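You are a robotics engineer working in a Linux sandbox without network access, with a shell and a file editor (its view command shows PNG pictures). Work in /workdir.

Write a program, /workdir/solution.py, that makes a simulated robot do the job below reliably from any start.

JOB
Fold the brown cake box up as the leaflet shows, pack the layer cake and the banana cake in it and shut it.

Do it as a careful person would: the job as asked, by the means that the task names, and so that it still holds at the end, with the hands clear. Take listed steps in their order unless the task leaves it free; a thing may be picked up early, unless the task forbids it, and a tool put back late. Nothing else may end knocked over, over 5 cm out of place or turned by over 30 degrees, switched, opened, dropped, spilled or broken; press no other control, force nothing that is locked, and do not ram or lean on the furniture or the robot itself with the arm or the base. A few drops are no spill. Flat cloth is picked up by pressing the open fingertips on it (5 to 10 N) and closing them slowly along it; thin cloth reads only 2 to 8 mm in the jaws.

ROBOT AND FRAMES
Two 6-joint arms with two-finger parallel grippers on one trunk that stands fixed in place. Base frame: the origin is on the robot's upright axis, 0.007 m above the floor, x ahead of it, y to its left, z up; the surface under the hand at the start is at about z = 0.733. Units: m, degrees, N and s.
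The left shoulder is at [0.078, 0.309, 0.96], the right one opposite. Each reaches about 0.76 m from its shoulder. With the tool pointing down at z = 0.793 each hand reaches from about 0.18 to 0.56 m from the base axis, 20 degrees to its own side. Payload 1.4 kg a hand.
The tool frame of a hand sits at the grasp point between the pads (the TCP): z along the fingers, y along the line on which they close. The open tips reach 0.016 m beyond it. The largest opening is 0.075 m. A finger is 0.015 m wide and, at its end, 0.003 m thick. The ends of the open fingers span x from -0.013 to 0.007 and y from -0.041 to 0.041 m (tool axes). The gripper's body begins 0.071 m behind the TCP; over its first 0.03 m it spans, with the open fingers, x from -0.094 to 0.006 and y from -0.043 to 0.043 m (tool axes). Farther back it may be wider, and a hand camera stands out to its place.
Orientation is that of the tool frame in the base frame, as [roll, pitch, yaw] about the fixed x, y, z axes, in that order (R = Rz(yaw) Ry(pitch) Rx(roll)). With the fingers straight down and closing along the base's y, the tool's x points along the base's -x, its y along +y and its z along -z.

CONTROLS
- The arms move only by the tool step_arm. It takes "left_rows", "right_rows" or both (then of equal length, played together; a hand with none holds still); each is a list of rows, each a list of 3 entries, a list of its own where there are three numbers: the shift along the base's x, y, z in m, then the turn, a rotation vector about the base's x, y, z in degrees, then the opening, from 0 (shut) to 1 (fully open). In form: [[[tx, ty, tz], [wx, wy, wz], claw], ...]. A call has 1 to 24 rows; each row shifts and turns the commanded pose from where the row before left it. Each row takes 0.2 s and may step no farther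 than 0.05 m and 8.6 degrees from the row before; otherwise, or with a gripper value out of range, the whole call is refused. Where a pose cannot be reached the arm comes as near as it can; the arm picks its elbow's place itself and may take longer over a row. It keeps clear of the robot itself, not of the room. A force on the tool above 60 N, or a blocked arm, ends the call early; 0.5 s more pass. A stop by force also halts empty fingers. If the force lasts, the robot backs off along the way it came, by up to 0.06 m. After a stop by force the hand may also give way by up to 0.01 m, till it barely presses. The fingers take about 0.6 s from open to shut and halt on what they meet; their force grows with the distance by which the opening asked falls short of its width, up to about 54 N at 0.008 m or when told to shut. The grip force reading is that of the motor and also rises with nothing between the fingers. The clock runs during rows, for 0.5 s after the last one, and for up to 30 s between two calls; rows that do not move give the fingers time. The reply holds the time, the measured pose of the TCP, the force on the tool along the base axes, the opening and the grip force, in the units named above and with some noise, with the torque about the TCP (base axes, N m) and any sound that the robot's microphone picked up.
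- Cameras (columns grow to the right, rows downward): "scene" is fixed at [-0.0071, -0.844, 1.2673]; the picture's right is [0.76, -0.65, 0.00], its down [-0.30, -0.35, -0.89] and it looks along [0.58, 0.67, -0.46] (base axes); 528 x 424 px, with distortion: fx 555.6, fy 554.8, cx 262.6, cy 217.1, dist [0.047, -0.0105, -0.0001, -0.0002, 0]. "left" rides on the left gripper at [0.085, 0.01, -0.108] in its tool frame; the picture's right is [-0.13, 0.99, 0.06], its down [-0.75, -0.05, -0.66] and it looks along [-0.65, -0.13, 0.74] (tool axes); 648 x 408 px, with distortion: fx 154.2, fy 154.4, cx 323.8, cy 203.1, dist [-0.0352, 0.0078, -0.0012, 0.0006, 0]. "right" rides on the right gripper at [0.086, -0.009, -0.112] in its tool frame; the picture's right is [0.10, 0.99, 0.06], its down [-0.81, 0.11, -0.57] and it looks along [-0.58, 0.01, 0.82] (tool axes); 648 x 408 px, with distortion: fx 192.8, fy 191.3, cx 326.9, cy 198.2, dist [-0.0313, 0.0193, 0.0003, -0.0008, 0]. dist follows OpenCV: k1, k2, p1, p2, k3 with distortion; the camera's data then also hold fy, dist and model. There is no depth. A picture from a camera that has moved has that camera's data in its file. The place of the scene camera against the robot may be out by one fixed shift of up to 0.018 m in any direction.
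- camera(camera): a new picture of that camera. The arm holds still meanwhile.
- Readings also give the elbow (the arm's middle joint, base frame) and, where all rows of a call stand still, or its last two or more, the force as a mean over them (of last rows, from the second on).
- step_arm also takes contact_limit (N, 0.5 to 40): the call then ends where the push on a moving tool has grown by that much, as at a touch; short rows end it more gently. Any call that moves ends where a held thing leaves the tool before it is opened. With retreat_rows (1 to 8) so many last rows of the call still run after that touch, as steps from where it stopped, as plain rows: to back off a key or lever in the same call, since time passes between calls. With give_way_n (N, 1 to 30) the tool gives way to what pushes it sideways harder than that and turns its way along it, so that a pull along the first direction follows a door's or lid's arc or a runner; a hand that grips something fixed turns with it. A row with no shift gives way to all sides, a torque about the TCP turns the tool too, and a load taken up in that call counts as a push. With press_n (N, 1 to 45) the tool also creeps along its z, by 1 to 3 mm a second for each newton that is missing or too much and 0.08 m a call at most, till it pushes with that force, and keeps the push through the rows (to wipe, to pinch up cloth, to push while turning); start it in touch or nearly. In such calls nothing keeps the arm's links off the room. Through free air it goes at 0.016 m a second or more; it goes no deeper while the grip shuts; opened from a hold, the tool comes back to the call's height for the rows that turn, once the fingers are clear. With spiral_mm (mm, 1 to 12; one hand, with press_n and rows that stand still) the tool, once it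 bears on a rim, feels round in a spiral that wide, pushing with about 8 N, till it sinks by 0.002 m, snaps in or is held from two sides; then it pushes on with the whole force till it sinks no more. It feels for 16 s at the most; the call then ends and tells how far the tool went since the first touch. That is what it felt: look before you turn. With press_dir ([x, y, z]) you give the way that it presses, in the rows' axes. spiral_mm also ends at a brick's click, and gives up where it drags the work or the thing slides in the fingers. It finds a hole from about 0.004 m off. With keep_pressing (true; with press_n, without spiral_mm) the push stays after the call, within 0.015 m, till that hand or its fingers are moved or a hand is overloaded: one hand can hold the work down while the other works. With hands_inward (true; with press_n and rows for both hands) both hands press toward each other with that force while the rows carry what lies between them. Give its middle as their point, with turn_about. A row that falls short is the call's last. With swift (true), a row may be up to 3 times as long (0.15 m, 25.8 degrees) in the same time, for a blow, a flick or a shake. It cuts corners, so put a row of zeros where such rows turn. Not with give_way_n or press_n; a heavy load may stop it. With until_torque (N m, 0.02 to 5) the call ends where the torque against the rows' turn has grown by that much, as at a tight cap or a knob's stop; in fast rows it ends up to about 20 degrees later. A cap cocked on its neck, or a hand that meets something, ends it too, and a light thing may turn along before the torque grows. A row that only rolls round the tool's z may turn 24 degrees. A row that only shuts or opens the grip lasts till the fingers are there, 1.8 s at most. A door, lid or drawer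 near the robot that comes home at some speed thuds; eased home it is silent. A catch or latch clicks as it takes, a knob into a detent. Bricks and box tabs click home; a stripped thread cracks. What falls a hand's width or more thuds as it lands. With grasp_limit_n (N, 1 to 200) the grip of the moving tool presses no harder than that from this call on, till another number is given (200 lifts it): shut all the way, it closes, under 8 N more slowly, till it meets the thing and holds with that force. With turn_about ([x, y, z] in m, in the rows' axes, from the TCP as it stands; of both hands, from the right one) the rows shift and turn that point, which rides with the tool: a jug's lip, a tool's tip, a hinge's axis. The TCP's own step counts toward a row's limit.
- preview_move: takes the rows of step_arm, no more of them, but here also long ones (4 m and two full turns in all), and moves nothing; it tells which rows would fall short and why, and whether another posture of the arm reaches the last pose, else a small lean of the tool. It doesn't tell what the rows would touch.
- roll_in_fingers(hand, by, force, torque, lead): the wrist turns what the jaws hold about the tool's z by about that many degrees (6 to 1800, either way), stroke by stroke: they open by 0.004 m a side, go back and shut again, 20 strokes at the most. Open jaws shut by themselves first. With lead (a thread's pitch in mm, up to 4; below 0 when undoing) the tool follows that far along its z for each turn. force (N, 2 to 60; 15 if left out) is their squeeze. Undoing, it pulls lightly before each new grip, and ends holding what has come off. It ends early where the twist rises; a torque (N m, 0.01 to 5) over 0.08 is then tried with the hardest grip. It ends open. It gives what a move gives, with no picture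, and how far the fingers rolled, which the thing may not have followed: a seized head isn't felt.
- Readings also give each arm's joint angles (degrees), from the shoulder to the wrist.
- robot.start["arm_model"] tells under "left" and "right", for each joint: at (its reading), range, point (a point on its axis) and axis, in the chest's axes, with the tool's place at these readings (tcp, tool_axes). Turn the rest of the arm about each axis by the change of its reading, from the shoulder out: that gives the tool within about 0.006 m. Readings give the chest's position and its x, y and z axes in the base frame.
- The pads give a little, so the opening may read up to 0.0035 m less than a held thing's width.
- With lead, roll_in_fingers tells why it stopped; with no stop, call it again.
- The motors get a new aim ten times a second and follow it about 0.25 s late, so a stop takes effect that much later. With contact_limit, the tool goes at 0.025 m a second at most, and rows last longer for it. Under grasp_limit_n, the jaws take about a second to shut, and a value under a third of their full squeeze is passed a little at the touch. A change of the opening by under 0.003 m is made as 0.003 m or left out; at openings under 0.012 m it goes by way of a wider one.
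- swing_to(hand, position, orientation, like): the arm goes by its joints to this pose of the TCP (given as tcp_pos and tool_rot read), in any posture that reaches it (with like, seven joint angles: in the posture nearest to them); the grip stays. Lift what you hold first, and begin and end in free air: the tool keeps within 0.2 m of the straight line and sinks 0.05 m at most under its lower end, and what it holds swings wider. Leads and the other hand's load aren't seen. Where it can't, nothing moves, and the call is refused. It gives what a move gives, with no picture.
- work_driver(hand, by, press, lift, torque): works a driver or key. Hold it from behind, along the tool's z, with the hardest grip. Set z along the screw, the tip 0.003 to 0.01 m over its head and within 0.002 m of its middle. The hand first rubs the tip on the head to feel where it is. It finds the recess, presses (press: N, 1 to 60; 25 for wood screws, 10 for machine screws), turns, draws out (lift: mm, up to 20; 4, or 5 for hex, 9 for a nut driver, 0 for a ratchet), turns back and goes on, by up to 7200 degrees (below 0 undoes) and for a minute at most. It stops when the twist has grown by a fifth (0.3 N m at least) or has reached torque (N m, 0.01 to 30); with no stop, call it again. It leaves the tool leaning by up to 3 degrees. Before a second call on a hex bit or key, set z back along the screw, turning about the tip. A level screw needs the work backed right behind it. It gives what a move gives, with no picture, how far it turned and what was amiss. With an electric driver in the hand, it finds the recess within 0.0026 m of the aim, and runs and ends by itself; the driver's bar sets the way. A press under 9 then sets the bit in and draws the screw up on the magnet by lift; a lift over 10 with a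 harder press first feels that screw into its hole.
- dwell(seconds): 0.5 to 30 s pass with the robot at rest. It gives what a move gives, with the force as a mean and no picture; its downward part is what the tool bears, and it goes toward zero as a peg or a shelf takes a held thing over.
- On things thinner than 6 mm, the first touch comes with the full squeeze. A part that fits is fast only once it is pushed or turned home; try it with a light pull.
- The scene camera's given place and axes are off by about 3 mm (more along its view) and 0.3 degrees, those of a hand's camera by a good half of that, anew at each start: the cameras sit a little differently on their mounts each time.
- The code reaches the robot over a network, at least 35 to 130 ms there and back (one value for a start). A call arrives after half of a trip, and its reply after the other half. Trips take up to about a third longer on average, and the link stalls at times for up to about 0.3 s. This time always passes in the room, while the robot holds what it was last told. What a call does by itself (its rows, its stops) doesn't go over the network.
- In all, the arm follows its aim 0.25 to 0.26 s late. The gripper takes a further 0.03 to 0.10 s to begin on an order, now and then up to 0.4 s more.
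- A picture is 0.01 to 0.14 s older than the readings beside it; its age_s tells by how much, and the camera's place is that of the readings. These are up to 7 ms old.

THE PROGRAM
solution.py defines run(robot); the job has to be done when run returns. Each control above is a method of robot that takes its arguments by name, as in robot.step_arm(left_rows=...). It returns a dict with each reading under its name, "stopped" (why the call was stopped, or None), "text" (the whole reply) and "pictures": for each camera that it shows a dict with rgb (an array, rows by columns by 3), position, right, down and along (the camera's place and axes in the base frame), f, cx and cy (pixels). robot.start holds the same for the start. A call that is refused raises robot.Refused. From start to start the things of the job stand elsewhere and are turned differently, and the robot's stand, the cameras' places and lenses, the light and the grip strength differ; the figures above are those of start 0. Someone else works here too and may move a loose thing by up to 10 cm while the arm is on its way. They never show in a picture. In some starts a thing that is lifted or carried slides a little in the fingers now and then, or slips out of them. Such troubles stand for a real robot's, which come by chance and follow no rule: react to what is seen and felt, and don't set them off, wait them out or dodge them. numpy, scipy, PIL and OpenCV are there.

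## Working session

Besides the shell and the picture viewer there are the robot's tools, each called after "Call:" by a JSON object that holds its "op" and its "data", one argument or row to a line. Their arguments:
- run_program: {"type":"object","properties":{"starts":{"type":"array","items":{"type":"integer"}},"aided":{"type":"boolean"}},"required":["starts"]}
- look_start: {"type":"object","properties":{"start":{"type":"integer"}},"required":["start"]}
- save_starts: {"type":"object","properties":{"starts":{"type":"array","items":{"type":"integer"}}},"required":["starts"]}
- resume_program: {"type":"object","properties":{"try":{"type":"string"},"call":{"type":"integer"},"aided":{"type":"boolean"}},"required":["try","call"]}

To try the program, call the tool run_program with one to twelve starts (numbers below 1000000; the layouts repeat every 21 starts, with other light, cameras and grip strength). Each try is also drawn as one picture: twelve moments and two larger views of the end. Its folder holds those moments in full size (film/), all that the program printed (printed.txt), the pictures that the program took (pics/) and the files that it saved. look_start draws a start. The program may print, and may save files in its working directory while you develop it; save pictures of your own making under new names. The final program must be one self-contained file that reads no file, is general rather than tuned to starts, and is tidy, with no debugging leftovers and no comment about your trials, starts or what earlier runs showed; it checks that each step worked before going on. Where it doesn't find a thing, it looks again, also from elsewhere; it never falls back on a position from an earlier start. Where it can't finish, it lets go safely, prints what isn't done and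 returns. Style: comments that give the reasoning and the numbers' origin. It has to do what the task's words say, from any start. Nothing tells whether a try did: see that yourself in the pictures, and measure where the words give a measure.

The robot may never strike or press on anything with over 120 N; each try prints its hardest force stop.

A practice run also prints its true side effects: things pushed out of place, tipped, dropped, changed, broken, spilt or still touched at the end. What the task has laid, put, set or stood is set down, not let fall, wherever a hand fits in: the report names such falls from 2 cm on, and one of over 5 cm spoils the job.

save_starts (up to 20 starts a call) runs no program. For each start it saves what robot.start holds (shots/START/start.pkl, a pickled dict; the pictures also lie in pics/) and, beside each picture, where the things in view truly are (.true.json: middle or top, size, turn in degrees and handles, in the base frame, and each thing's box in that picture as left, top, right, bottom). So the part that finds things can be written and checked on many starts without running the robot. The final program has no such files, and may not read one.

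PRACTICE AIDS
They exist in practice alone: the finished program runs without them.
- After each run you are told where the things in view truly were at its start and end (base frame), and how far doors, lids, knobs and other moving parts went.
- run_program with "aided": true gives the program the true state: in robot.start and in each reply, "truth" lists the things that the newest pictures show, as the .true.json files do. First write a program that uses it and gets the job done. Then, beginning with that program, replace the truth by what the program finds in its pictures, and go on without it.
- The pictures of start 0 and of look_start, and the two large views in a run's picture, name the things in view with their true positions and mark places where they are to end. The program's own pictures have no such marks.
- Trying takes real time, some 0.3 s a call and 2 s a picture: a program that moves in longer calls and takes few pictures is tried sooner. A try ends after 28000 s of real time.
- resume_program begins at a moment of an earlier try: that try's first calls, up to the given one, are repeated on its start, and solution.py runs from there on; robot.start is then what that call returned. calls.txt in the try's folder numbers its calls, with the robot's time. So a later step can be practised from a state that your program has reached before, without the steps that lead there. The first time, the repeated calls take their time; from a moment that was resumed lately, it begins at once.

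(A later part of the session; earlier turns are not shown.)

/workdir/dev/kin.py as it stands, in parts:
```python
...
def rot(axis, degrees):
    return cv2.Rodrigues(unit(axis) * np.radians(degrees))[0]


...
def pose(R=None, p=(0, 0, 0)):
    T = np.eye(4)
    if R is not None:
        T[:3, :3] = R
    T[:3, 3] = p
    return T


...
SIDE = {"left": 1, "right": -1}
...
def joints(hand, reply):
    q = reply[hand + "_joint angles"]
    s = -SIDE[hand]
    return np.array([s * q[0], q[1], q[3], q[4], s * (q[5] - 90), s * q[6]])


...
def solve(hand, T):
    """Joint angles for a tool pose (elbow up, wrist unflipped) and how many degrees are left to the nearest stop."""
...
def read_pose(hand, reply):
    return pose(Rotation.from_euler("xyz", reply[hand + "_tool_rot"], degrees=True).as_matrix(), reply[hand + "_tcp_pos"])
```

```bash
cd /workdir; cat dev/est.py; cat dev/b.sh dev/n.sh dev/lg.py dev/pic.py dev/mock.py
```

```text
def twist(x):
    """A small move from three shifts (mm) and three turns (degrees)."""
    return pose(cv2.Rodrigues(np.radians(x[3:6]))[0], np.asarray(x[:3]) / 1000)


def sample(image, px):
    return cv2.remap(image, px[..., 0].astype(np.float32), px[..., 1].astype(np.float32), cv2.INTER_LINEAR,
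                     borderMode=cv2.BORDER_REPLICATE)


class View:
    """One picture, with its lens and the arms' joint angles at that moment."""

    def __init__(self, name, data, angles):
        self.name, self.data, self.q = name, data, angles
        U, _, V = np.linalg.svd(np.column_stack([data["right"], data["down"], data["along"]]))
        self.read = pose(U @ V, data["position"])
        self.rgb = cv2.GaussianBlur(np.asarray(data["rgb"], np.float32), (0, 0), 0.6)
        self.size = np.array(self.rgb.shape[1::-1])
        self.hue = np.log((self.rgb[..., [0, 2]] + 8) / (self.rgb[..., [1]] + 8))
        self.card = self.dark = None
        self.slack = np.zeros(6)

    def project(self, P):
        d = self.data
        z = np.maximum(P[..., 2], 1e-3)
        x, y = P[..., 0] / z, P[..., 1] / z
        k1, k2, p1, p2, k3 = d.get("dist", np.zeros(5))
        r2 = np.minimum(x * x + y * y, 7.0)
        g = 1 + r2 * (k1 + r2 * (k2 + r2 * k3))
        return np.stack([d["cx"] + d["f"] * (x * g + 2 * p1 * x * y + p2 * (r2 + 2 * x * x)),
                         d["cy"] + d.get("fy", d["f"]) * (y * g + p1 * (r2 + 2 * y * y) + 2 * p2 * x * y)], -1)

    def shows(self, P, border=4):
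        px = self.project(P)
        return ((px > border) & (px < self.size - 1 - border)).all(-1) & (np.hypot(P[..., 0], P[..., 1]) < 2.3 * (P[..., 2] - 0.01))

    def learn_card(self, px):
        """Learns the card's colour in this picture from pixels that should show card."""
        hue, red = sample(self.hue, px[None])[0], sample(self.rgb, px[None])[0, :, 0]
        good = (hue[:, 0] - hue[:, 1] > 0.2) & (red > 70)
        if good.sum() < 10:
            return False
        tone, level = np.median(hue[good], 0), np.median(red[good])
        self.card = (np.exp(-0.5 * (((self.hue - tone) / [0.07, 0.12]) ** 2).sum(-1) ** 1.5) * (self.rgb[..., 0] > 0.45 * level)).astype(np.float32)
        dark = (self.rgb.max(-1) < 0.45 * level).astype(np.uint8)
        self.dark = cv2.dilate(cv2.erode(dark, np.ones((4, 4))), np.ones((9, 9))).astype(np.float32)
        return True


FACES = {name: (lambda g: g[within(p[3], g)])(np.mgrid[-0.15:0.15:0.012, -0.34:0.2:0.012, 0:1].reshape(3, -1).T)
         for name, p in PANELS.items()}


class Belief:
    """What is known of the arms' and cameras' errors and of the box: a Kalman filter, in mm and degrees."""
    ARM = {"left": slice(0, 22), "right": slice(22, 44)}
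    SCENE, BOX, FOLDS = slice(44, 50), slice(50, 56), slice(56, 56 + len(CREASES))
    SLACK = 0.15

    def __init__(self):
        arm = [2, 2, 2, 2.5, 2.5, 2.5] + [5, 5, 5, 1, 1, 1] + [2, 2, 3.5, 0.2, 0.2, 0.2] + [0.5, 0.5, 0.7, 0.4]
        sigma = arm * 2 + [10, 10, 10, 0.3, 0.3, 0.3] + [30, 30, 15, 0.01, 0.01, 5] + [0.01] * len(CREASES)
        self.x, self.cov = np.zeros(len(sigma)), np.diag(np.square(sigma))

    def box(self, x=None):
        b = (self.x if x is None else x)[self.BOX]
        return pose(rot(EX, b[3]) @ rot(EY, b[4]) @ rot(EZ, b[5]), b[:3] / 1000)

    def folds(self, x=None):
        return dict(zip(CREASES, (self.x if x is None else x)[self.FOLDS]))

    def correction(self, hand, q, x=None, slack=0.0):
        """The move from where the hand is read to where it is."""
        e = (self.x if x is None else x)[self.ARM[hand]]
        lean = np.sin(np.radians([q[1], q[1] + q[2], q[1] + q[2] + q[3], q[4]]))
        at = pose(None, foot(hand))
        true = chain(hand, q + e[:6] + np.r_[0, e[18:] * lean, 0] + slack)[0]
        return at @ twist(e[6:12]) @ inv(at) @ true @ inv(chain(hand, q)[0])

    def camera(self, view, x=None, slack=None):
        x = self.x if x is None else x
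        if view.name == "scene":
            return view.read @ twist(x[self.SCENE])
        slack = view.slack if slack is None else slack
        return self.correction(view.name, view.q[view.name], x, slack) @ view.read @ twist(x[self.ARM[view.name]][12:18])

    def camera_slopes(self, view, x):
        """How points in the camera's frame shift and turn with each state and with each joint's slack."""
        n = len(x)
        part = self.SCENE if view.name == "scene" else self.ARM[view.name]
        C, slopes = self.camera(view, x), np.zeros((6, n + 6))
        for i in [*range(part.start, part.stop), *range(n, n + 6)]:
            y = np.r_[x, view.slack]
            y[i] += 0.01
            D = inv(self.camera(view, y[:n], y[n:])) @ C
            slopes[:, i] = np.r_[D[:3, 3], D[2, 1], D[0, 2], D[1, 0]] / 0.01
        return slopes

    def edges(self, view, x, reach):
        """Looks across each visible edge of the model for the card's edge; gives the misses (px) and their slopes."""
        B, C = self.box(x), self.camera(view, x)
        T = inv(C) @ B
        P = np.vstack([m[0][~m[2]] for m in MARKS.values()]); O = np.vstack([m[1][~m[2]] for m in MARKS.values()])
        k = ~np.any([within(p[3], P + 0.006 * O) for p in PANELS.values()], 0); P = P[k] + [0, 0, CARD / 2]; O = O[k]
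        k = view.shows(apply(T, P)); P, O = P[k], O[k]
        if len(P) < 10:
            return np.zeros(0), np.zeros((0, len(x) + 6))
        Pc = apply(T, P); px = view.project(Pc)
        t = view.project(apply(T, P + 1e-4 * np.cross(EZ, O))) - px; o = view.project(apply(T, P + 1e-4 * O)) - px
        n = np.stack([t[:, 1], -t[:, 0]], 1); n /= np.linalg.norm(n, axis=1)[:, None] + 1e-12; n *= np.sign((n * o).sum(1))[:, None]
        d = np.arange(-reach - 3, reach + 3.1, 0.5); pts = px[:, None] + d[None, :, None] * n[:, None]
        l = sample(view.card, pts); col = sample(view.rgb, pts); dk = sample(view.dark, pts)[:, 6:-6]
        step = l[:, 1:-11] * (1 - l[:, 11:-1]); gr = np.linalg.norm(col[:, 5:-7] - col[:, 7:-5], axis=-1)
        sc = step * gr ** (0.3 if reach > 6 else 1) * (dk < 0.5); j = np.clip(sc.argmax(1), 1, sc.shape[1] - 2); i = np.arange(len(j))
        a, b, c = gr[i, j - 1], gr[i, j], gr[i, j + 1]
        r = d[6:-6][j] + 0.5 * np.clip(0.5 * (a - c) / np.minimum(a - 2 * b + c, -1e-3), -1, 1); ok = (step[i, j] > 0.3) & (sc[i, j] > 0)
        G = np.stack([((view.project(Pc + 1e-5 * e) - px) * n).sum(1) / 1e-5 for e in np.eye(3)], 1)
        J = np.hstack([G, np.cross(Pc, G)]) @ view.slopes
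        Gw = G @ C[:3, :3].T
        J[:, self.BOX] = np.hstack([Gw / 1000, np.radians(np.cross(P @ B[:3, :3].T, Gw))])
        return r[ok], J[ok]

    def update(self, views, reaches=(25, 25, 16, 10, 6, 4, 3, 3)):
        n, x = len(self.x), self.x.copy()
        usable = []
        for view in views:
            frames = panel_frames(self.folds())
            P = apply(inv(self.camera(view)) @ self.box(), np.vstack([apply(frames[k], FACES[k]) for k in PANELS]))
            P = P[view.shows(P)]
            if len(P) > 10 and view.learn_card(view.project(P)):
                view.slopes = self.camera_slopes(view, x)
                usable.append(view)
        views = usable
        prior = np.eye(n + 6 * len(views)) / self.SLACK ** 2
        prior[:n, :n] = np.linalg.inv(self.cov)
        y = np.zeros(len(prior))
        for reach in reaches:
            misses, slopes = [np.zeros(0)], [np.zeros((0, len(y)))]
            for k, view in enumerate(views):
                r, J = self.edges(view, x, reach)
                wide = np.zeros((len(r), len(y)))
                wide[:, :n], wide[:, n + 6 * k:n + 6 * k + 6] = J[:, :n], J[:, n:]
                misses.append(r)
                slopes.append(wide)
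            J = np.vstack(slopes)
            r = np.concatenate(misses) + J @ y
            for it in range(6):
                w = 1 / (1 + ((r - J @ y) / max(0.7, reach / (1.5 + it))) ** 2) ** 2 / max(1.0, reach / 4) ** 2
                A = J.T @ (J * w[:, None]) + prior
                y = np.linalg.solve(A, J.T @ (w * r))
            x = self.x + y[:n]
            for k, view in enumerate(views):
                view.slack = y[n + 6 * k:n + 6 * k + 6]
        good = np.abs(r - J @ y) < 1.0
        if good.sum() > 30 and good.mean() > 0.6:
            self.x, self.cov = x, np.linalg.inv(A)[:n, :n]
        return good.sum(), len(good)
#!/bin/bash
cd /workdir/dev; cat kin.py model.py est.py rig.py harness.py x.py y.py $@ > ../solution.py; python3 -c "import sys; sys.path.insert(0,'..'); import solution"; date +%T
#!/bin/bash
# print the notes of the newest run (or of the given one)
d=${1:-$(ls -d /workdir/runs/* | sort -V | tail -1)}; echo $d; sed -E 's/ +/ /g; s/\[ /[/g; s/ \]/]/g' $d/notes.txt
"""lg.py RUN hand a b key..."""
import sys,glob,pickle,numpy as np
d=sorted(glob.glob('/workdir/runs/%s*'%(sys.argv[1] if sys.argv[1]!='.' else '')),key=lambda s:int(s.split('/')[-1].split('_')[0]))[-1]
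log=pickle.load(open(d+'/log.pkl','rb')); h=sys.argv[2]
for i in range(int(sys.argv[3]),min(len(log),int(sys.argv[4]))):
    n,k,r=log[i]
    if h+'_grip_width' not in r: continue
    t={x['name'].replace('brown cake box ',''):x for x in r.get('truth',[])}; rows=k.get(h+'_rows')
    print(i,n[:2],rows and '%d g%.1f'%(len(rows),rows[-1][2]*75),'w%.1f %.0fN'%(r[h+'_grip_width']*1e3,r[h+'_grip_force']),*np.round(np.array(r[h+'_tcp_pos'])*1e3).astype(int),'F',*np.round(r[h+'_wrist_force']).astype(int),
      '|',*[t[x]['now'] if x in t else '-' for x in sys.argv[5:]],*([*np.round(np.array(t['brown cake box']['centre'])*1e3).astype(int),t['brown cake box']['tilt']] if 'brown cake box' in t else []),'STOP' if r['stopped'] else '')
"""pic.py RUN name[:x0,y0,x1,y1] ... : montage of a run's pictures (hand pictures upright) to /tmp/a.png"""
import sys,glob,cv2,numpy as np
d=sorted(glob.glob('/workdir/runs/%s*'%(sys.argv[1] if sys.argv[1]!='.' else '')),key=lambda s:int(s.split('/')[-1].split('_')[0]))[-1]
ims=[]
import pickle; log=pickle.load(open(d+'/log.pkl','rb'))
for a in sys.argv[2:]:
    n,*c=a.split(':')
    if n[0]=='f': f='film'; im=cv2.imread(glob.glob(d+'/film/%s_*.png'%n[1:])[0])
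    else:
        i=int(n.rstrip('lrs')); want=n[-1] if n[-1] in 'lrs' else 'lrs'
        while not [k for k in log[i][2]['pictures'] if k[0] in want]: i+=1
        f=[k for k in log[i][2]['pictures'] if k[0] in want][0]; im=log[i][2]['pictures'][f]['rgb'][...,::-1]; n='%d %s'%(i,f)
    if 'left' in f or 'right' in f: im=im[::-1,::-1]
    if c: x0,y0,x1,y1=map(int,c[0].split(',')); im=im[y0:y1,x0:x1]
    s=min(600/im.shape[1],430/im.shape[0]); im=cv2.resize(im,None,fx=s,fy=s,interpolation=cv2.INTER_CUBIC)
    cv2.putText(im,n,(4,16),0,0.55,(0,255,255),2); ims.append(im)
H=max(i.shape[0] for i in ims); W=max(i.shape[1] for i in ims); nc=min(len(ims),2 if len(ims)<=4 else 3)
out=np.zeros((H*((len(ims)+nc-1)//nc),W*nc,3),np.uint8)
for k,i in enumerate(ims): out[k//nc*H:k//nc*H+i.shape[0],k%nc*W:k%nc*W+i.shape[1]]=i
cv2.imwrite('/tmp/a.png',out)
"""Kinematics-only stand-in for the robot, to catch unreachable poses and typos before a real try."""
import sys,os; sys.path.insert(0,'/workdir'); sys.path.insert(0,'/workdir/dev')
from common import *
import solution as S
class Mock:
    class Refused(Exception): pass
    def __init__(s,n):
        s.start=start(n); s.start['truth']=list(truth(n).values()); s.T={h:S.read_pose(h,s.start) for h in S.SIDE}; s.r=dict(s.start); s.r['text']='time_s'
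    def step_arm(s,**kw):
        r=dict(s.r)
        for h in S.SIDE:
            for t,w,g in kw.get(h+'_rows',[]):
                s.T[h]=S.pose(S.rot(w,np.linalg.norm(w))@s.T[h][:3,:3],s.T[h][:3,3]+t); r[h+'_grip_width']=g*0.075
            q=S.solve(h,s.T[h])[0]; k=-S.SIDE[h]
            r[h+'_joint angles']=[k*q[0],q[1],0,q[2],q[3],90+k*q[4],k*q[5]]; r[h+'_tcp_pos']=s.T[h][:3,3]
            r[h+'_tool_rot']=S.Rotation.from_matrix(s.T[h][:3,:3]).as_euler('xyz',degrees=True)
        s.r=r; return r
    def dwell(s,**kw): return s.r
    def camera(s,camera):
        p=dict(s.start['pictures'][camera]); p['rgb']=p['rgb']*0
        return {'pictures':{camera:p},'truth':s.start['truth'],'text':'','stopped':None}
S.MOCK=True; os.chdir('/tmp'); S.run(Mock(int(sys.argv[1]))); print('mock done',len(S.REC.log))
```

```bash
cd /workdir/dev; ./n.sh; ls ../runs/024*; ls ../runs/024*/film; cat common.py
```

```text
/workdir/runs/024_start5
[27] 188/207 89/90 217/240 172/187 69/90 87/100 195/202 144/150 181/189 134/147 169/190 176/183
[27] box [478.3 -125.6 749.2 0. -0. -5.4] true [488. -129. 746. 0. 0. -5.7]
[30] {'stopped': None, 'text': 'every row is in reach', 'every row is in reach': '', 'pictures': {}}
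[67] rock:38(w64,7N) free:14(w75,0N) rock:52(w61,7N) free:22(w74,0N) LEFT fork:83(w4,6N) shut:83(w4,6N) z36 over:111(w4,6N) rest:62(w40,0N) carry [417.3 -168.6 0.3]
[81] up:81(w47,0N) fold:134(w28,1N) held:147(w24,4N) rest:87(w60,0N) near side box [0.428, -0.17, 0.746] 180.0 t0 RS=87 RFE=-10 RBE=-10
[116] rock:40(w66,10N) free:15(w75,0N) rock:57(w64,8N) free:26(w75,0N) LEFT LEFT fork:85(w4,6N) shut:85(w4,6N) z28 over:115(w4,5N) rest:64(w40,0N) up:86(w47,0N) fold:138(w29,3N) held:151(w26,5N) rest:90(w60,0N) far side box [0.432, -0.17, 0.746] -179.0 t0 RS=86 LS=90 RFE=-10 LFE=-21 RBE=-10 LBE=-21
[121] carry [401.3 -26.6 0.]
[133] far back ear at 139.4 box [0.412, -0.03, 0.746] -180.0 t0 RS=87 LS=90 RFE=-10 LFE=-21 RBE=-10 LBE=80
[141] near back ear at 139.4 box [0.411, -0.03, 0.746] 180.0 t0 RS=88 LS=90 RFE=-10 LFE=-21 RBE=81 LBE=80
[152] far front ear at 117.4 box [0.411, -0.03, 0.746] 180.0 t0 LS=88 LFE=68 RBE=81 LBE=80
[160] near front ear at 117.3 box [0.41, -0.03, 0.746] 180.0 t0 RS=86 RFE=68 LFE=68 RBE=81
[198] rock:24/15(w68,6N) free:5/-1(w75,0N) rock:25/15(w65,10N) free:6/-1(w74,0N) rock:28/14(w65,7N) free:8/-1(w73,0N) fork:24/11(w7,30N) shut:24/11(w7,30N) z44 over:33/38(w7,29N) raise:17/30/35(w4,52N) raise:36/27/31(w2,53N) raise:57/18/19(w2,52N) ["left hand out of reach, approached as far as the arm can: row 1 (row 1: the arm can't take that pose from this posture; short by 0.0 m and 4.0 degrees)"] felt-cmd [-4. -17. -2.] felt-read [-6. 9. -1.] rest:30/16/20(w60,0N) box [0.415, -0.105, 0.746] 180.0 t0 RS=75 LS=76 RFE=68 LFE=68 RBE=81 LBE=80 FW=30 WT=16 IW=20
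[210] in:30/16/20(w73,0N) push:45/16/20(w73,1N) push:72/16/20(w73,0N) roll55:72/16/20(w58,0N) B99,49 d1.0 roll70:34/17/20(w55,0N) B124,26 d8.0 roll85:34/17/21(w52,0N) B114,9 d8.2 roll100:53/16/20(w46,1N) B101,24 d3.4 box [0.415, -0.105, 0.746] 180.0 t0 RS=72 LS=72 RFE=74 LFE=75 RBE=81 LBE=80 FW=53 WT=16 IW=20
[215] roll115:60/16/20(w42,1N) B97,27 d2.8 roll130:66/16/20(w36,0N) B95,27 d3.3 roll145:75/16/20(w27,1N) B92,28 d3.9 box [0.415, -0.105, 0.746] 180.0 t0 RS=72 LS=72 RFE=84 LFE=84 RBE=81 LBE=80 FW=75 WT=16 IW=20
[227] roll160:78/13/19(w21,3N) B90,28 d4.7 near:80/8/16(w13,6N) LEFT pinch:73/9/13(w7,4N) pinch:82/-1/7(w2,45N) open:58/10/17(w16,1N) pinch:84/2/3(w2,52N) open:56/12/14(w40,0N) box [0.428, -0.133, 0.746] 179.0 t0 RS=71 LS=73 RFE=75 LFE=76 RBE=81 LBE=80 FW=55 WT=12 IW=13
[293] rock:0(w12,0N) free:0(w75,0N) rock:0(w18,0N) free:0(w75,0N) rock:0(w0,40N) free:0(w75,0N) rock:0(w28,0N) free:0(w75,0N) fork:0(w3,0N) shut:0(w0,40N) z73 over:0(w0,40N) rest:0(w40,0N) up:0(w47,0N) fold:0(w27,0N) held:0(w24,0N) rest:0(w60,0N) near wing box [0.449, -0.141, 0.746] -178.0 t0 RS=71 LS=73 RFE=68 LFE=69 RBE=81 LBE=80 FW=43
[329] ['right hand out of reach, approached as far as the arm can: row 18 (row 18: joint 4 at its end (1 is at the shoulder); short by 0.004 m and 2.0 degrees)'] felt-cmd [60. 62. 71.] felt-read [25. 5. 4.] rock:0(w11,0N) free:0(w75,0N) fork:-0(w3,0N) shut:-0(w0,40N) z25 over:0(w0,40N) rest:0(w40,0N) up:0(w47,0N) fold:0(w26,0N) held:0(w22,0N) rest:0(w60,0N) far wing box [0.437, -0.125, 0.746] -179.0 t0 RS=71 LS=73 LFE=69 RBE=81 LBE=80 IW=12
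[364] rock:44(w62,7N) free:18(w73,0N) rock:62(w56,9N) free:28(w75,0N) LEFT fork:85(w4,4N) shut:89(w2,52N) z24 over:117(w2,52N) rest:66(w40,0N) up:85(w47,1N) fold:160(w24,0N) held:162(w24,0N) rest:96(w60,0N) flap box [0.444, -0.123, 0.746] -180.0 t0 RS=72 LS=73 RFE=67 RBE=80 LBE=80 WT=11 IW=12 FL=96
[365] box [0.444, -0.123, 0.746] -180.0 t0 RS=72 LS=73 RFE=67 RBE=80 LBE=80 WT=11 IW=12 FL=96
calls.txt
film
film.png
log.pkl
notes.txt
pics
printed.txt
rig.pkl
solution.py
00_0s.png
01_40s.png
02_64s.png
03_98s.png
04_131s.png
05_197s.png
06_256s.png
07_368s.png
08_404s.png
09_527s.png
10_617s.png
11_667s.png
import json,pickle,numpy as np
def truth(s):
    th={}
    for c in ['scene','left','right']:
        d=json.load(open(f'/workdir/shots/{s}/pics/000_{c}.true.json'))
        for x in d['things']: th[x['name'].replace('brown cake box ','')]=x
    return th
def start(s): return pickle.load(open(f'/workdir/shots/{s}/start.pkl','rb'))
def boxframe(th):
    c=np.array(th['brown cake box']['centre'])
    v=np.array(th['front wall']['centre'])-np.array(th['lid']['centre']); v[2]=0; v/=np.linalg.norm(v)
    u=np.array([v[1],-v[0],0]); return c,np.array([u,v,[0,0,1]]).T
import cv2
def project(cam,P):
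    P=np.asarray(P,float); d=P-cam['position']
    z=d@cam['along']; x=d@cam['right']/z; y=d@cam['down']/z
    k1,k2,p1,p2,k3=cam['dist']; r2=x*x+y*y; f=1+k1*r2+k2*r2*r2+k3*r2**3
    xd=x*f+2*p1*x*y+p2*(r2+2*x*x); yd=y*f+p1*(r2+2*y*y)+2*p2*x*y
    return np.stack([cam['cx']+cam['f']*xd,cam['cy']+cam['fy']*yd],-1)
```

View /workdir/start0/pics/000_scene.png

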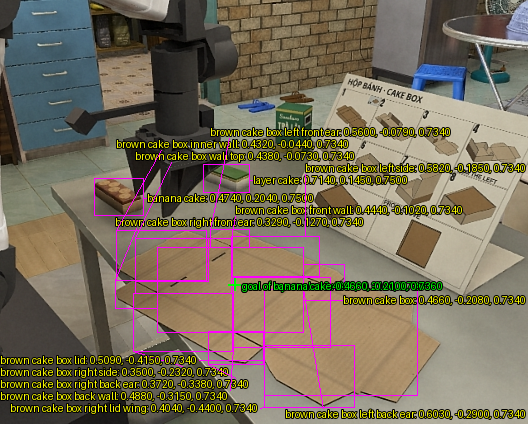

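```bash
cd /workdir/dev; python3 pic.py 024 f08 f09 209s 210r 226r 226s; python3 lg.py 024 right 226 250 'right lid wing'; python3 - <<'E'
import pickle
log=pickle.load(open('/workdir/runs/024_start5/log.pkl','rb'))
import json
for x in log[-1][2]['truth']: print(x)
E
```

```text
228 st 10 g0.0 w0.0 38N 486 -61 806 F -3 -3 0 | - 432 -137 746 0 
229 st 4 g0.0 w0.0 38N 496 -59 907 F 1 -1 -4 | - 430 -140 748 1 
230 st None w0.0 38N 496 -59 907 F 1 -1 -2 | - 430 -140 748 1 
231 st None w0.0 38N 495 -54 911 F 2 -1 -1 | - 430 -140 746 0 
232 st 10 g67.2 w66.8 0N 411 -312 883 F 0 0 2 | 0.0 430 -140 746 0 
233 st 4 g67.2 w66.8 0N 411 -313 829 F 0 0 3 | 0.0 430 -140 746 0 
234 st 1 g67.2 w66.8 0N 386 -326 812 F 1 -1 0 | 0.0 430 -140 746 0 
235 st 1 g67.2 w66.8 0N 386 -329 812 F 1 -1 0 | 0.0 430 -140 746 0 
236 st 1 g67.2 w66.8 0N 386 -329 812 F 1 0 -1 | 0.0 430 -140 746 0 
237 st 1 g67.2 w66.8 0N 386 -329 812 F 2 0 -2 | 0.0 430 -140 746 0 
239 st 11 g67.2 w66.8 0N 325 -304 784 F 0 0 -1 | 0.0 430 -140 746 0 
240 st 1 g0.0 w47.8 0N 315 -302 783 F -2 0 0 | 0.0 430 -140 746 0 
241 st 6 g0.0 w11.7 0N 413 -313 765 F -6 1 1 | 0.0 430 -141 746 0 
242 st 15 g75.0 w75.0 0N 387 -331 810 F 4 0 0 | 0.0 434 -140 746 0 
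243 st 1 g67.2 w67.0 0N 391 -332 809 F -1 1 0 | 0.0 434 -140 746 0 
244 st 1 g67.2 w67.0 0N 391 -332 809 F 1 2 0 | 0.0 434 -140 746 0 
245 st 1 g67.2 w67.0 0N 391 -332 809 F 0 0 0 | 0.0 434 -140 746 0 
246 st 1 g67.2 w67.0 0N 391 -332 809 F 1 1 0 | 0.0 434 -140 746 0 
247 st 1 g67.2 w67.0 0N 391 -332 809 F 0 0 0 | 0.0 434 -140 746 0 
248 st 11 g67.2 w67.0 0N 331 -304 782 F 4 -2 -1 | 0.0 434 -140 746 0 
249 st 1 g0.0 w47.9 0N 321 -302 781 F 2 -2 2 | 0.0 434 -140 746 0 
{'name': 'brown cake box', 'centre': [0.444, -0.123, 0.746], 'size': [0.183, 0.163, 0.003], 'yaw': -180.0, 'tilt': 0, 'foot_top_z': [0.744, 0.747]}
{'name': 'layer cake', 'centre': [0.45, 0.303, 0.759], 'size': [0.118, 0.044, 0.03], 'yaw': 161.0, 'tilt': 0, 'foot_top_z': [0.744, 0.775]}
{'name': 'brown cake box inside', 'top': [0.444, -0.124, 0.747], 'size': [0.156, 0.126], 'yaw': -180.0}
{'name': 'banana cake', 'centre': [0.654, 0.12, 0.759], 'size': [0.118, 0.044, 0.03], 'yaw': 58.0, 'tilt': 0, 'foot_top_z': [0.744, 0.775]}
{'name': 'brown cake box lid flap', 'centre': [0.444, -0.408, 0.768], 'handles': [[0.444, -0.406, 0.782]], 'moves': 'turns', 'axis': [-1.0, 0.0, 0.0], 'pivot': [0.444, -0.41, 0.746], 'now': 96.4, 'shut_open': [90.0, 0.0]}
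{'name': 'brown cake box lid', 'centre': [0.444, -0.334, 0.746], 'moves': 'turns', 'axis': [-1.0, 0.0, 0.0], 'pivot': [0.444, -0.257, 0.746], 'now': 0.0, 'shut_open': [90.0, 0.0]}
{'name': 'brown cake box left lid wing', 'centre': [0.551, -0.337, 0.746], 'handles': [[0.568, -0.35, 0.746]], 'moves': 'turns', 'axis': [0.0, -1.0, 0.0], 'pivot': [0.531, -0.334, 0.746], 'now': 0.4, 'shut_open': [90.0, 0.0]}
{'name': 'brown cake box right lid wing', 'centre': [0.337, -0.337, 0.746], 'handles': [[0.32, -0.35, 0.746]], 'moves': 'turns', 'axis': [0.0, 1.0, 0.0], 'pivot': [0.357, -0.334, 0.746], 'now': 0.1, 'shut_open': [90.0, 0.0]}
{'name': 'brown cake box back wall', 'centre': [0.444, -0.231, 0.746], 'moves': 'turns', 'axis': [-1.0, 0.0, 0.0], 'pivot': [0.444, -0.204, 0.746], 'now': -0.0, 'shut_open': [90.0, 0.0]}
{'name': 'brown cake box left back ear', 'centre': [0.516, -0.206, 0.78], 'handles': [[0.491, -0.21, 0.776]], 'moves': 'turns', 'axis': [-0.3, 0.0, -0.96], 'pivot': [0.543, -0.201, 0.772], 'now': 79.9, 'shut_open': [90.0, 0.0]}
{'name': 'brown cake box right back ear', 'centre': [0.371, -0.206, 0.78], 'handles': [[0.394, -0.21, 0.783]], 'moves': 'turns', 'axis': [-0.32, 0.0, 0.95], 'pivot': [0.344, -0.201, 0.772], 'now': 80.4, 'shut_open': [90.0, 0.0]}
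{'name': 'brown cake box left side', 'centre': [0.543, -0.123, 0.771], 'moves': 'turns', 'axis': [0.0, -1.0, 0.0], 'pivot': [0.535, -0.123, 0.746], 'now': 72.8, 'shut_open': [90.0, 0.0]}
{'name': 'brown cake box right side', 'centre': [0.344, -0.123, 0.771], 'moves': 'turns', 'axis': [0.0, 1.0, 0.0], 'pivot': [0.352, -0.123, 0.746], 'now': 71.6, 'shut_open': [90.0, 0.0]}
{'name': 'brown cake box inner wall', 'centre': [0.444, 0.014, 0.81], 'handles': [[0.444, 0.022, 0.826]], 'moves': 'turns', 'axis': [1.0, 0.0, 0.0], 'pivot': [0.444, 0.003, 0.786], 'now': 12.3, 'shut_open': [90.0, 0.0]}
{'name': 'brown cake box wall top', 'centre': [0.444, 0.001, 0.784], 'moves': 'turns', 'axis': [1.0, 0.0, 0.0], 'pivot': [0.444, -0.001, 0.781], 'now': 10.9, 'shut_open': [90.0, 0.0]}
{'name': 'brown cake box right front ear', 'centre': [0.37, -0.033, 0.779], 'handles': [[0.391, -0.025, 0.782]], 'moves': 'turns', 'axis': [0.32, 0.0, -0.95], 'pivot': [0.344, -0.045, 0.772], 'now': 67.4, 'shut_open': [90.0, 0.0]}
```

View /tmp/a.png

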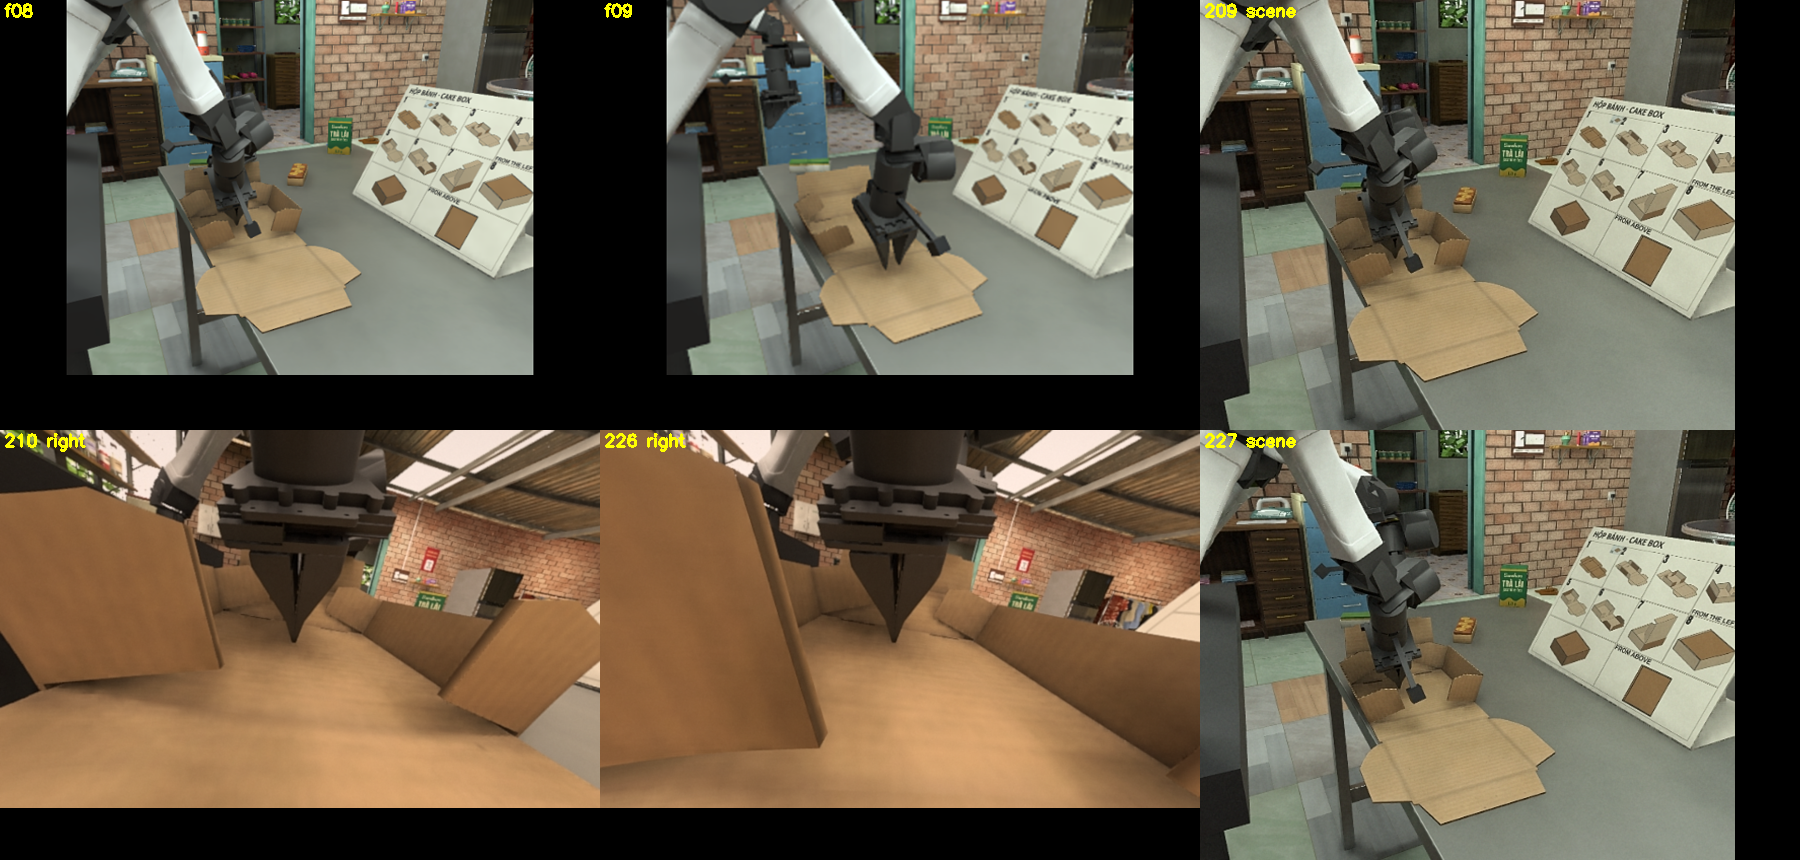

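```bash
cd /workdir/dev; python3 lg.py 024 right 212 230 'front wall'; python3 - <<'E'
import pickle
log=pickle.load(open('/workdir/runs/024_start5/log.pkl','rb'))
for i,(n,k,r) in enumerate(log):
    if r.get('stopped'): print(i,r['stopped'])
print(log[218][2]['text'])
E
python3 - <<'E'
import cv2,glob
im=cv2.imread('/workdir/shots/5/pics/000_scene.png')
print(im.shape)
E
ls /workdir/pics | head
```

```text
212 st None w0.0 38N 396 -111 756 F -2 0 24 | 66.3 415 -105 746 0 
213 st None w0.0 38N 396 -111 756 F 0 0 24 | 75.0 415 -105 746 0 
216 st None w0.0 38N 396 -111 756 F -1 0 23 | 78.4 415 -105 746 0 
217 st None w0.0 39N 396 -111 756 F 1 0 22 | 79.6 415 -105 746 0 
218 st None w0.0 38N 409 -101 768 F 1 0 0 | 75.8 413 -103 746 0 STOP
219 st None w0.0 38N 408 -112 764 F 0 -2 3 | 72.6 425 -140 746 0 
220 st None w0.0 38N 409 -114 764 F 0 -5 5 | 82.0 426 -137 746 0 
221 st None w0.0 38N 409 -114 764 F 1 -3 3 | 58.3 426 -137 746 0 
222 st None w0.0 38N 409 -114 764 F 2 -3 3 | 57.5 426 -137 746 0 
223 st None w0.0 38N 409 -113 764 F 1 -3 2 | 83.5 428 -133 746 0 
224 st None w0.0 38N 409 -113 764 F 1 -2 2 | 55.5 428 -133 746 0 
225 st None w0.0 39N 408 -112 764 F 2 -1 2 | 54.9 428 -133 746 0 
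228 st 10 g0.0 w0.0 38N 486 -61 806 F -3 -3 0 | 47.3 432 -137 746 0 
229 st 4 g0.0 w0.0 38N 496 -59 907 F 1 -1 -4 | 47.1 430 -140 748 1 
52 stopped in row 12 (right hand): the held thing left the tool; the commanded pose is now the measured one
99 stopped in row 12 (right hand): the held thing left the tool; the commanded pose is now the measured one
100 stopped in row 1 (right hand): the held thing left the tool; the commanded pose is now the measured one
218 stopped in row 1 (left hand): the held thing left the tool; the commanded pose is now the measured one
346 stopped in row 12 (right hand): the held thing left the tool; the commanded pose is now the measured one
time_s: 412.5
left_tcp_pos: [0.394, -0.0172, 0.7978]
left_tool_rot: [-173.6, 0.4, -179.5]
left_wrist_force: [0.5, 0.3, 0.7]
left_mean force: [-0.61, 1.75, 7.46]
left_wrist_torque: [0.01, -0.06, 0.03]
left_grip_width: 0.0071
left_grip_force: 4.2
left_joint angles: [38.4, 54.4, 0.0, 67.0, 54.2, 85.2, 39.0]
left_elbow: [0.2438, 0.154, 1.114]
right_tcp_pos: [0.4086, -0.1013, 0.7677]
right_tool_rot: [-171.1, 39.6, -93.0]
right_wrist_force: [1.1, 0.5, 0.5]
right_mean force: [-0.91, -0.29, 23.78]
right_wrist_torque: [0.13, -0.09, 0.03]
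right_grip_width: 0.0
right_grip_force: 37.9
right_joint angles: [22.1, 30.7, 0.0, 125.3, -4.2, 59.7, -53.9]
right_elbow: [0.203, -0.2421, 1.1872]
left joints allow a turn about the tool's z of: [70.0, -80.0]
chest position: [0.0, 0.0, 0.9599]
chest axes: [[1.0, 0.0, 0.0], [0.0, 1.0, -0.0001], [0.0, 0.0001, 1.0]]
stopped in row 1 (left hand): the held thing left the tool; the commanded pose is now the measured one
(424, 528, 3)
```

```bash
cd /workdir/dev; python3 lg.py 024 left 186 226 'front wall' 'wall top' 'inner wall' 'right side' 'left side' 'right front ear' | cut -c1-120
```

```text
186 st 8 g0.0 w7.1 30N 387 40 802 F -8 8 3 | -0.0 32.9 37.8 86.4 88.4 67.8 415 -105 746 0 
187 dw None w7.1 29N 387 40 802 F -3 2 4 | -0.0 32.9 37.8 86.4 88.4 67.8 415 -105 746 0 
188 st None w7.1 29N 387 40 802 F -2 1 3 | -0.0 32.7 38.1 86.4 88.4 67.8 415 -105 746 0 
189 st None w7.0 30N 387 40 802 F -3 3 3 | -0.0 32.7 38.2 86.4 88.4 67.8 415 -105 746 0 
191 st 4 g0.0 w3.7 52N 389 32 828 F 2 -2 -2 | 17.2 29.9 35.0 85.4 85.6 67.9 415 -105 746 0 
192 st 2 g0.0 w2.0 53N 389 12 848 F 6 -5 -4 | 36.1 27.4 30.7 79.0 79.4 71.5 415 -105 746 0 
193 st 2 g0.0 w1.9 52N 389 -4 863 F 5 -3 -2 | 56.6 18.5 18.9 74.8 75.6 78.0 415 -105 746 0 
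194 dw None w1.9 52N 389 -4 863 F 2 0 -2 | 56.6 18.4 18.9 74.8 75.6 78.0 415 -105 746 0 
196 st 3 g0.0 w2.0 52N 390 23 845 F 3 -5 0 | 32.0 25.4 33.2 74.8 75.6 68.2 415 -105 746 0 
197 st 1 g60.0 w59.8 0N 390 19 846 F 1 -1 0 | 29.6 16.4 19.9 74.8 75.6 68.2 415 -105 746 0 
198 st 2 g60.0 w59.8 0N 387 64 882 F -4 2 -2 | 29.6 16.4 19.9 74.8 75.6 68.2 415 -105 746 0 
199 st 14 g75.0 w72.9 0N 394 31 820 F 0 0 3 | 29.6 16.4 19.9 74.8 75.6 68.2 415 -105 746 0 
201 st 4 g75.0 w72.9 1N 395 16 837 F -3 2 0 | 44.6 16.4 19.9 72.9 73.5 70.5 415 -105 746 0 
202 st 4 g75.0 w72.8 0N 394 -4 850 F 4 4 1 | 72.1 16.4 19.9 72.4 73.1 83.1 415 -105 746 0 
205 st 2 g58.8 w58.5 0N 394 1 843 F 1 4 7 | 72.0 16.4 19.9 72.4 73.2 83.0 415 -105 746 0 
206 st 3 g55.4 w55.3 0N 398 16 817 F 0 9 8 | 33.6 16.6 19.9 72.4 73.2 68.2 415 -105 746 0 
207 st 3 g51.1 w52.0 0N 389 0 796 F -1 1 1 | 34.0 17.1 20.7 72.4 73.2 68.2 415 -105 746 0 
208 st 3 g46.1 w46.4 1N 390 -14 807 F -8 3 1 | 52.9 16.4 19.9 71.8 72.4 74.3 415 -105 746 0 
211 st 3 g40.4 w42.2 1N 391 -21 806 F 3 0 -2 | 60.2 16.3 19.9 71.7 72.3 77.9 415 -105 746 0 
212 st 4 g34.2 w35.5 0N 391 -25 801 F -5 4 0 | 66.3 16.3 19.9 71.7 72.3 80.5 415 -105 746 0 
213 st 4 g27.6 w27.2 1N 392 -30 796 F -1 3 2 | 75.0 16.4 20.0 71.7 72.3 84.0 415 -105 746 0 
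216 st 2 g20.6 w21.3 3N 393 -29 795 F -6 6 4 | 78.4 12.6 19.4 71.7 72.3 85.3 415 -105 746 0 
217 st 1 g11.0 w12.8 6N 397 -24 796 F -8 6 5 | 79.6 7.8 15.6 71.7 72.4 85.7 415 -105 746 0 
218 st 1 g8.0 w7.1 4N 394 -17 798 F 0 0 1 | 75.8 9.8 13.1 71.7 72.6 84.3 413 -103 746 0 STOP
219 st 2 g8.0 w7.0 4N 407 -52 797 F 9 -2 4 | 72.6 8.6 12.7 71.7 72.7 83.1 425 -140 746 0 
220 st 1 g0.0 w2.4 45N 408 -56 798 F 0 5 4 | 82.0 -0.9 6.8 71.7 72.7 86.6 426 -137 746 0 
221 st 4 g16.0 w16.5 1N 408 -38 792 F 5 -5 0 | 58.3 10.1 17.4 71.7 73.0 77.0 426 -137 746 0 
222 st 1 g16.0 w16.2 2N 407 -39 790 F 1 0 4 | 57.5 13.2 18.8 71.7 73.0 76.6 426 -137 746 0 
223 st 1 g0.0 w2.2 52N 410 -49 798 F 2 -2 5 | 83.5 1.9 2.7 71.6 72.9 87.2 428 -133 746 0 
224 st 1 g40.0 w40.3 0N 409 -43 793 F -2 2 2 | 55.5 12.5 13.6 71.6 73.0 75.6 428 -133 746 0 
225 st 3 g40.0 w40.3 0N 405 -30 848 F 6 -3 0 | 54.9 12.0 13.3 71.3 72.7 75.1 428 -133 746 0 
```

```bash
cd /workdir/runs; ls; head -5 024_start5/calls.txt; sed -n '28,33p;119,124p;140,143p' 024_start5/calls.txt; tail -2 024_start5/calls.txt; cat 024_start5/printed.txt | head; cd ../dev; python3 lg.py 024 left 138 162 'left front ear' 'right front ear'
```

```text
003_start0
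004_start0
005_start4
006_start4
007_start4
008_start4
009_start4
010_start4
011_start4
012_start4
013_start4
014_start4
015_start4
016_start4
017_start4
018_start4
019_start4
020_start5
021_start5
022_start5
023_start5
024_start5
1 2.7 s step_arm
2 5.9 s step_arm
3 6.0 s camera
4 8.4 s step_arm
5 8.5 s camera
28 38.5 s step_arm
29 40.2 s step_arm
30 40.3 s preview_move
31 43.8 s step_arm
32 45.2 s step_arm
33 46.0 s step_arm
119 210.8 s step_arm
120 212.0 s step_arm
121 213.2 s step_arm
122 214.0 s step_arm
123 217.4 s step_arm
124 221.6 s step_arm
140 267.3 s step_arm
141 268.3 s step_arm
142 273.1 s step_arm
143 275.1 s step_arm
364 667.3 s step_arm
365 667.4 s camera
138 dw None w0.0 40N 383 154 768 F 1 0 14 | -20.8 -10.2 411 -30 746 0 
139 st None w0.0 40N 383 154 768 F 0 0 14 | -20.8 -10.2 411 -30 746 0 
140 st None w0.0 40N 383 154 768 F 1 0 14 | -20.8 -10.2 411 -30 746 0 
141 st None w0.0 40N 383 154 768 F 1 -1 13 | -20.8 -10.2 411 -30 746 0 
142 st None w0.0 40N 383 154 768 F 1 0 14 | -20.8 -10.2 411 -30 746 0 
143 st None w0.0 40N 383 154 768 F 0 -1 12 | -20.8 -10.2 411 -30 746 0 
144 st 6 g0.0 w0.0 40N 386 152 772 F 0 0 2 | -20.8 -10.2 411 -30 746 0 
145 st 13 g65.0 w64.8 0N 494 86 791 F -1 0 2 | -15.2 - 411 -30 746 0 
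147 st 1 g0.0 w2.2 52N 491 86 787 F 1 0 2 | 14.9 - 411 -30 746 0 
148 st 19 g0.0 w2.0 52N 464 24 791 F -6 4 3 | 117.3 - 411 -30 746 0 
149 dw None w2.0 52N 465 26 791 F 0 0 3 | 117.4 - 411 -30 746 0 
150 st 8 g0.0 w2.0 52N 461 53 789 F -9 5 3 | 80.1 - 411 -30 746 0 
151 st 2 g20.0 w19.7 0N 460 53 787 F 0 0 0 | 71.3 - 411 -30 746 0 
152 st 2 g20.0 w19.7 0N 461 53 838 F -10 4 -2 | 68.3 - 411 -30 746 0 
153 st 18 g65.0 w65.1 0N 330 82 795 F 0 1 3 | - -10.2 411 -30 746 0 
155 st 1 g0.0 w2.0 52N 327 84 792 F -1 3 2 | - 14.8 410 -30 746 0 
156 st 19 g0.0 w2.0 52N 353 23 787 F -5 4 4 | 68.3 117.3 410 -30 746 0 
157 dw None w2.0 52N 353 22 787 F -2 1 3 | 68.3 117.3 411 -30 746 0 
158 st 8 g0.0 w2.0 52N 360 50 789 F 3 0 5 | 68.3 80.9 410 -30 746 0 
159 st 2 g20.0 w19.6 0N 358 50 788 F -4 1 0 | 68.3 72.9 410 -30 746 0 
160 st 2 g20.0 w19.6 0N 359 50 841 F 3 -1 -2 | 68.3 68.3 410 -30 746 0 
161 st None w19.6 0N 359 49 841 F 0 0 -1 | 68.3 68.2 411 -30 746 0 
```

```bash
cd /workdir/dev; cat > cmdtrack.py <<'E'
import sys,glob,pickle,numpy as np
sys.path.insert(0,'/workdir/dev')
from kin import *
def track(log):
    cmd={h:read_pose(h,log[0][2]) for h in SIDE}; out=[dict(cmd)]
    for n,k,r in log[1:]:
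        if n=='step_arm':
            for h in SIDE:
                for t,w,g in k.get(h+'_rows',[]):
                    cmd[h]=pose(rot(w,np.linalg.norm(w))@cmd[h][:3,:3],cmd[h][:3,3]+t)
            if r['stopped']: cmd={h:read_pose(h,r) for h in SIDE}
        out.append(dict(cmd))
    return out
if __name__=='__main__':
    log=pickle.load(open(glob.glob('/workdir/runs/%s*'%sys.argv[1])[0]+'/log.pkl','rb')); h=sys.argv[2]; C=track(log)
    for i in eval(sys.argv[3]):
        r=log[i][2]
        if h+'_tcp_pos' not in r: continue
        M=read_pose(h,r)
        print(i,np.round((C[i][h]-M)[:3,3]*1000),np.round(solve(h,C[i][h])[0]-joints(h,r),1),np.round(joints(h,r)),'OOR' if 'out of reach' in r['text'] else '', 'STOP' if r['stopped'] else '')
E
python3 cmdtrack.py 024 left "[*range(192,203),225,228,240,300]"; python3 cmdtrack.py 024 right "[217,218,219,229,232,233,*range(292,303),330,331,332]"
```

```text
192 [ 3. -1. 10.] [ 0.3 -1.7  0.5 -0.4  0.5 -0.1] [-39.  52.  60.  70.  -3. -40.]  
193 [  5. -15.  11.] [-0.  -1.4  0.2 -2.9  2.9 -0.6] [-39.  49.  61.  67.   1. -40.]  
194 [  5. -15.  11.] [-0.  -1.4  0.2 -2.9  2.8 -0.6] [-39.  49.  61.  67.   1. -40.]  
196 [-1. 22. -1.] [ 1.1 -0.7  1.5  1.8 -2.6  1. ] [-36.  46.  70.  62.   0. -38.]  
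197 [-1. 25. -2.] [ 1.4 -0.7  1.6  2.2 -3.   1.1] [-36.  46.  70.  61.   1. -38.] OOR 
198 [0. 0. 2.] [-1.2  2.7 -5.   4.9 -3.4 -1.4] [-33.  41.  72.  68.  -2. -35.]  
199 [ 2. -0. -2.] [-0.8 -0.5 -3.   7.9 -4.   3. ] [-18.  42. 113.  -7.  58. -34.]  
201 [-0. -7. 10.] [-1.5 -1.7 -2.9  7.  -2.5  2.9] [-20.  41. 111.  -7.  58. -36.]  
202 [-3. -8. -2.] [-2.1 -0.9 -2.5  6.7 -4.2  3.7] [-22.  40. 110.  -9.  58. -40.]  
225 [-1.  5.  6.] [ 0.  -0.8 -0.4  1.7 -0.8  0.7] [-35.  46.  74.  46.  17. -38.]  
228 [-7. -2.  5.] [-0.8 -0.8  0.1  1.1 -0.4  0.3] [-34.  46.  74.  47.  16. -37.]  
240 [-5.  8.  1.] [ 0.4 -0.9  0.6  0.4 -2.2  0.4] [  7.  12. 111.  53.   6.   6.]  
300 [-5.  8.  1.] [ 0.4 -0.9  0.6  0.4 -2.2  0.4] [  7.  12. 111.  53.   6.   6.]  
217 [-89. -56. -56.] [ 0.1  6.4  3.8 11.4  6.7  1.1] [ 22.  31. 126.  -2. -29. -54.]  
218 [0. 0. 0.] [-0.   0.  -0.1  0.1 -0.  -0.1] [ 22.  31. 125.  -4. -30. -54.]  STOP
219 [ 0. 11.  4.] [ 0.8  0.  -0.1 -1.3 -1.7 -0.3] [ 21.  31. 125.  -3. -29. -54.]  
229 [11. 21. 24.] [ 0.7  0.5 -2.2 -4.4 -3.2  1.4] [ 22.  22. 111.  -2. -34. -52.]  
232 [12.  8.  9.] [-0.3  1.  -3.   1.4 -3.4 -1.8] [ -3.   8. 120.  38. -16. -98.]  
233 [12.  9.  9.] [-0.1  0.5 -2.7  1.5 -3.3 -1.8] [ -3.  14. 127.  25. -16. -98.]  
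292 [15.  9. 15.] [ 0.1 -0.8 -2.5  1.4 -3.1 -1.6] [ -4.  26. 116.  30. -14. -97.]  
293 [14.  9. 16.] [-0.   0.3 -3.7  2.1 -3.1 -1.5] [ -4.  19. 107.  46. -14. -97.]  
294 [66.  8.  1.] [-0.1  6.1 -5.  15.3  6.  43.4] [ 3. 69. 19. 85. 21. 17.] OOR 
295 [70.  7.  2.] [ -0.   13.6 -24.1  22.2 -10.   36.9] [-14.  70.  38.  76.   4.  82.]  
296 [ 65.   7. -28.] [  0.1  18.9 -29.6  23.2  -9.2  37.1] [-14.  70.  43.  70.   4.  82.]  
297 [ 68.  20. -21.] [  1.   17.9 -28.8  23.9  -9.8  36.4] [-13.  71.  43.  69.   3.  80.]  
298 [ 65.  17. -16.] [  0.4  17.  -27.9  24.4 -10.1  35.9] [-11.  71.  42.  68.   3.  80.]  
299 [ 62.  15. -12.] [  0.2  16.8 -28.2  25.5 -10.1  35.7] [-11.  71.  42.  68.   2.  80.]  
300 [60. 12. -8.] [ -0.   16.7 -28.7  26.5  -9.8  35.7] [-12.  71.  42.  68.   2.  80.]  
302 [ 22.   7. -92.] [  0.2  25.8 -30.4  26.1  -4.8  37.6] [-12.  71.  44.  66.   2.  79.]  
330 [68.  8. -3.] [  4.   35.3 -64.3  38.7  12.5  42.1] [-17.  44.  78.  57.   0. -14.]  
331 [67.  9. -3.] [  4.   35.8 -67.9  41.7  12.5  42.1] [-17.  50.  82.  48.   0. -14.]  
332 [67.  8. -3.] [  3.9  36.  -68.6  42.2  12.3  42. ] [-17.  50.  82.  47.  -0. -14.]  
```

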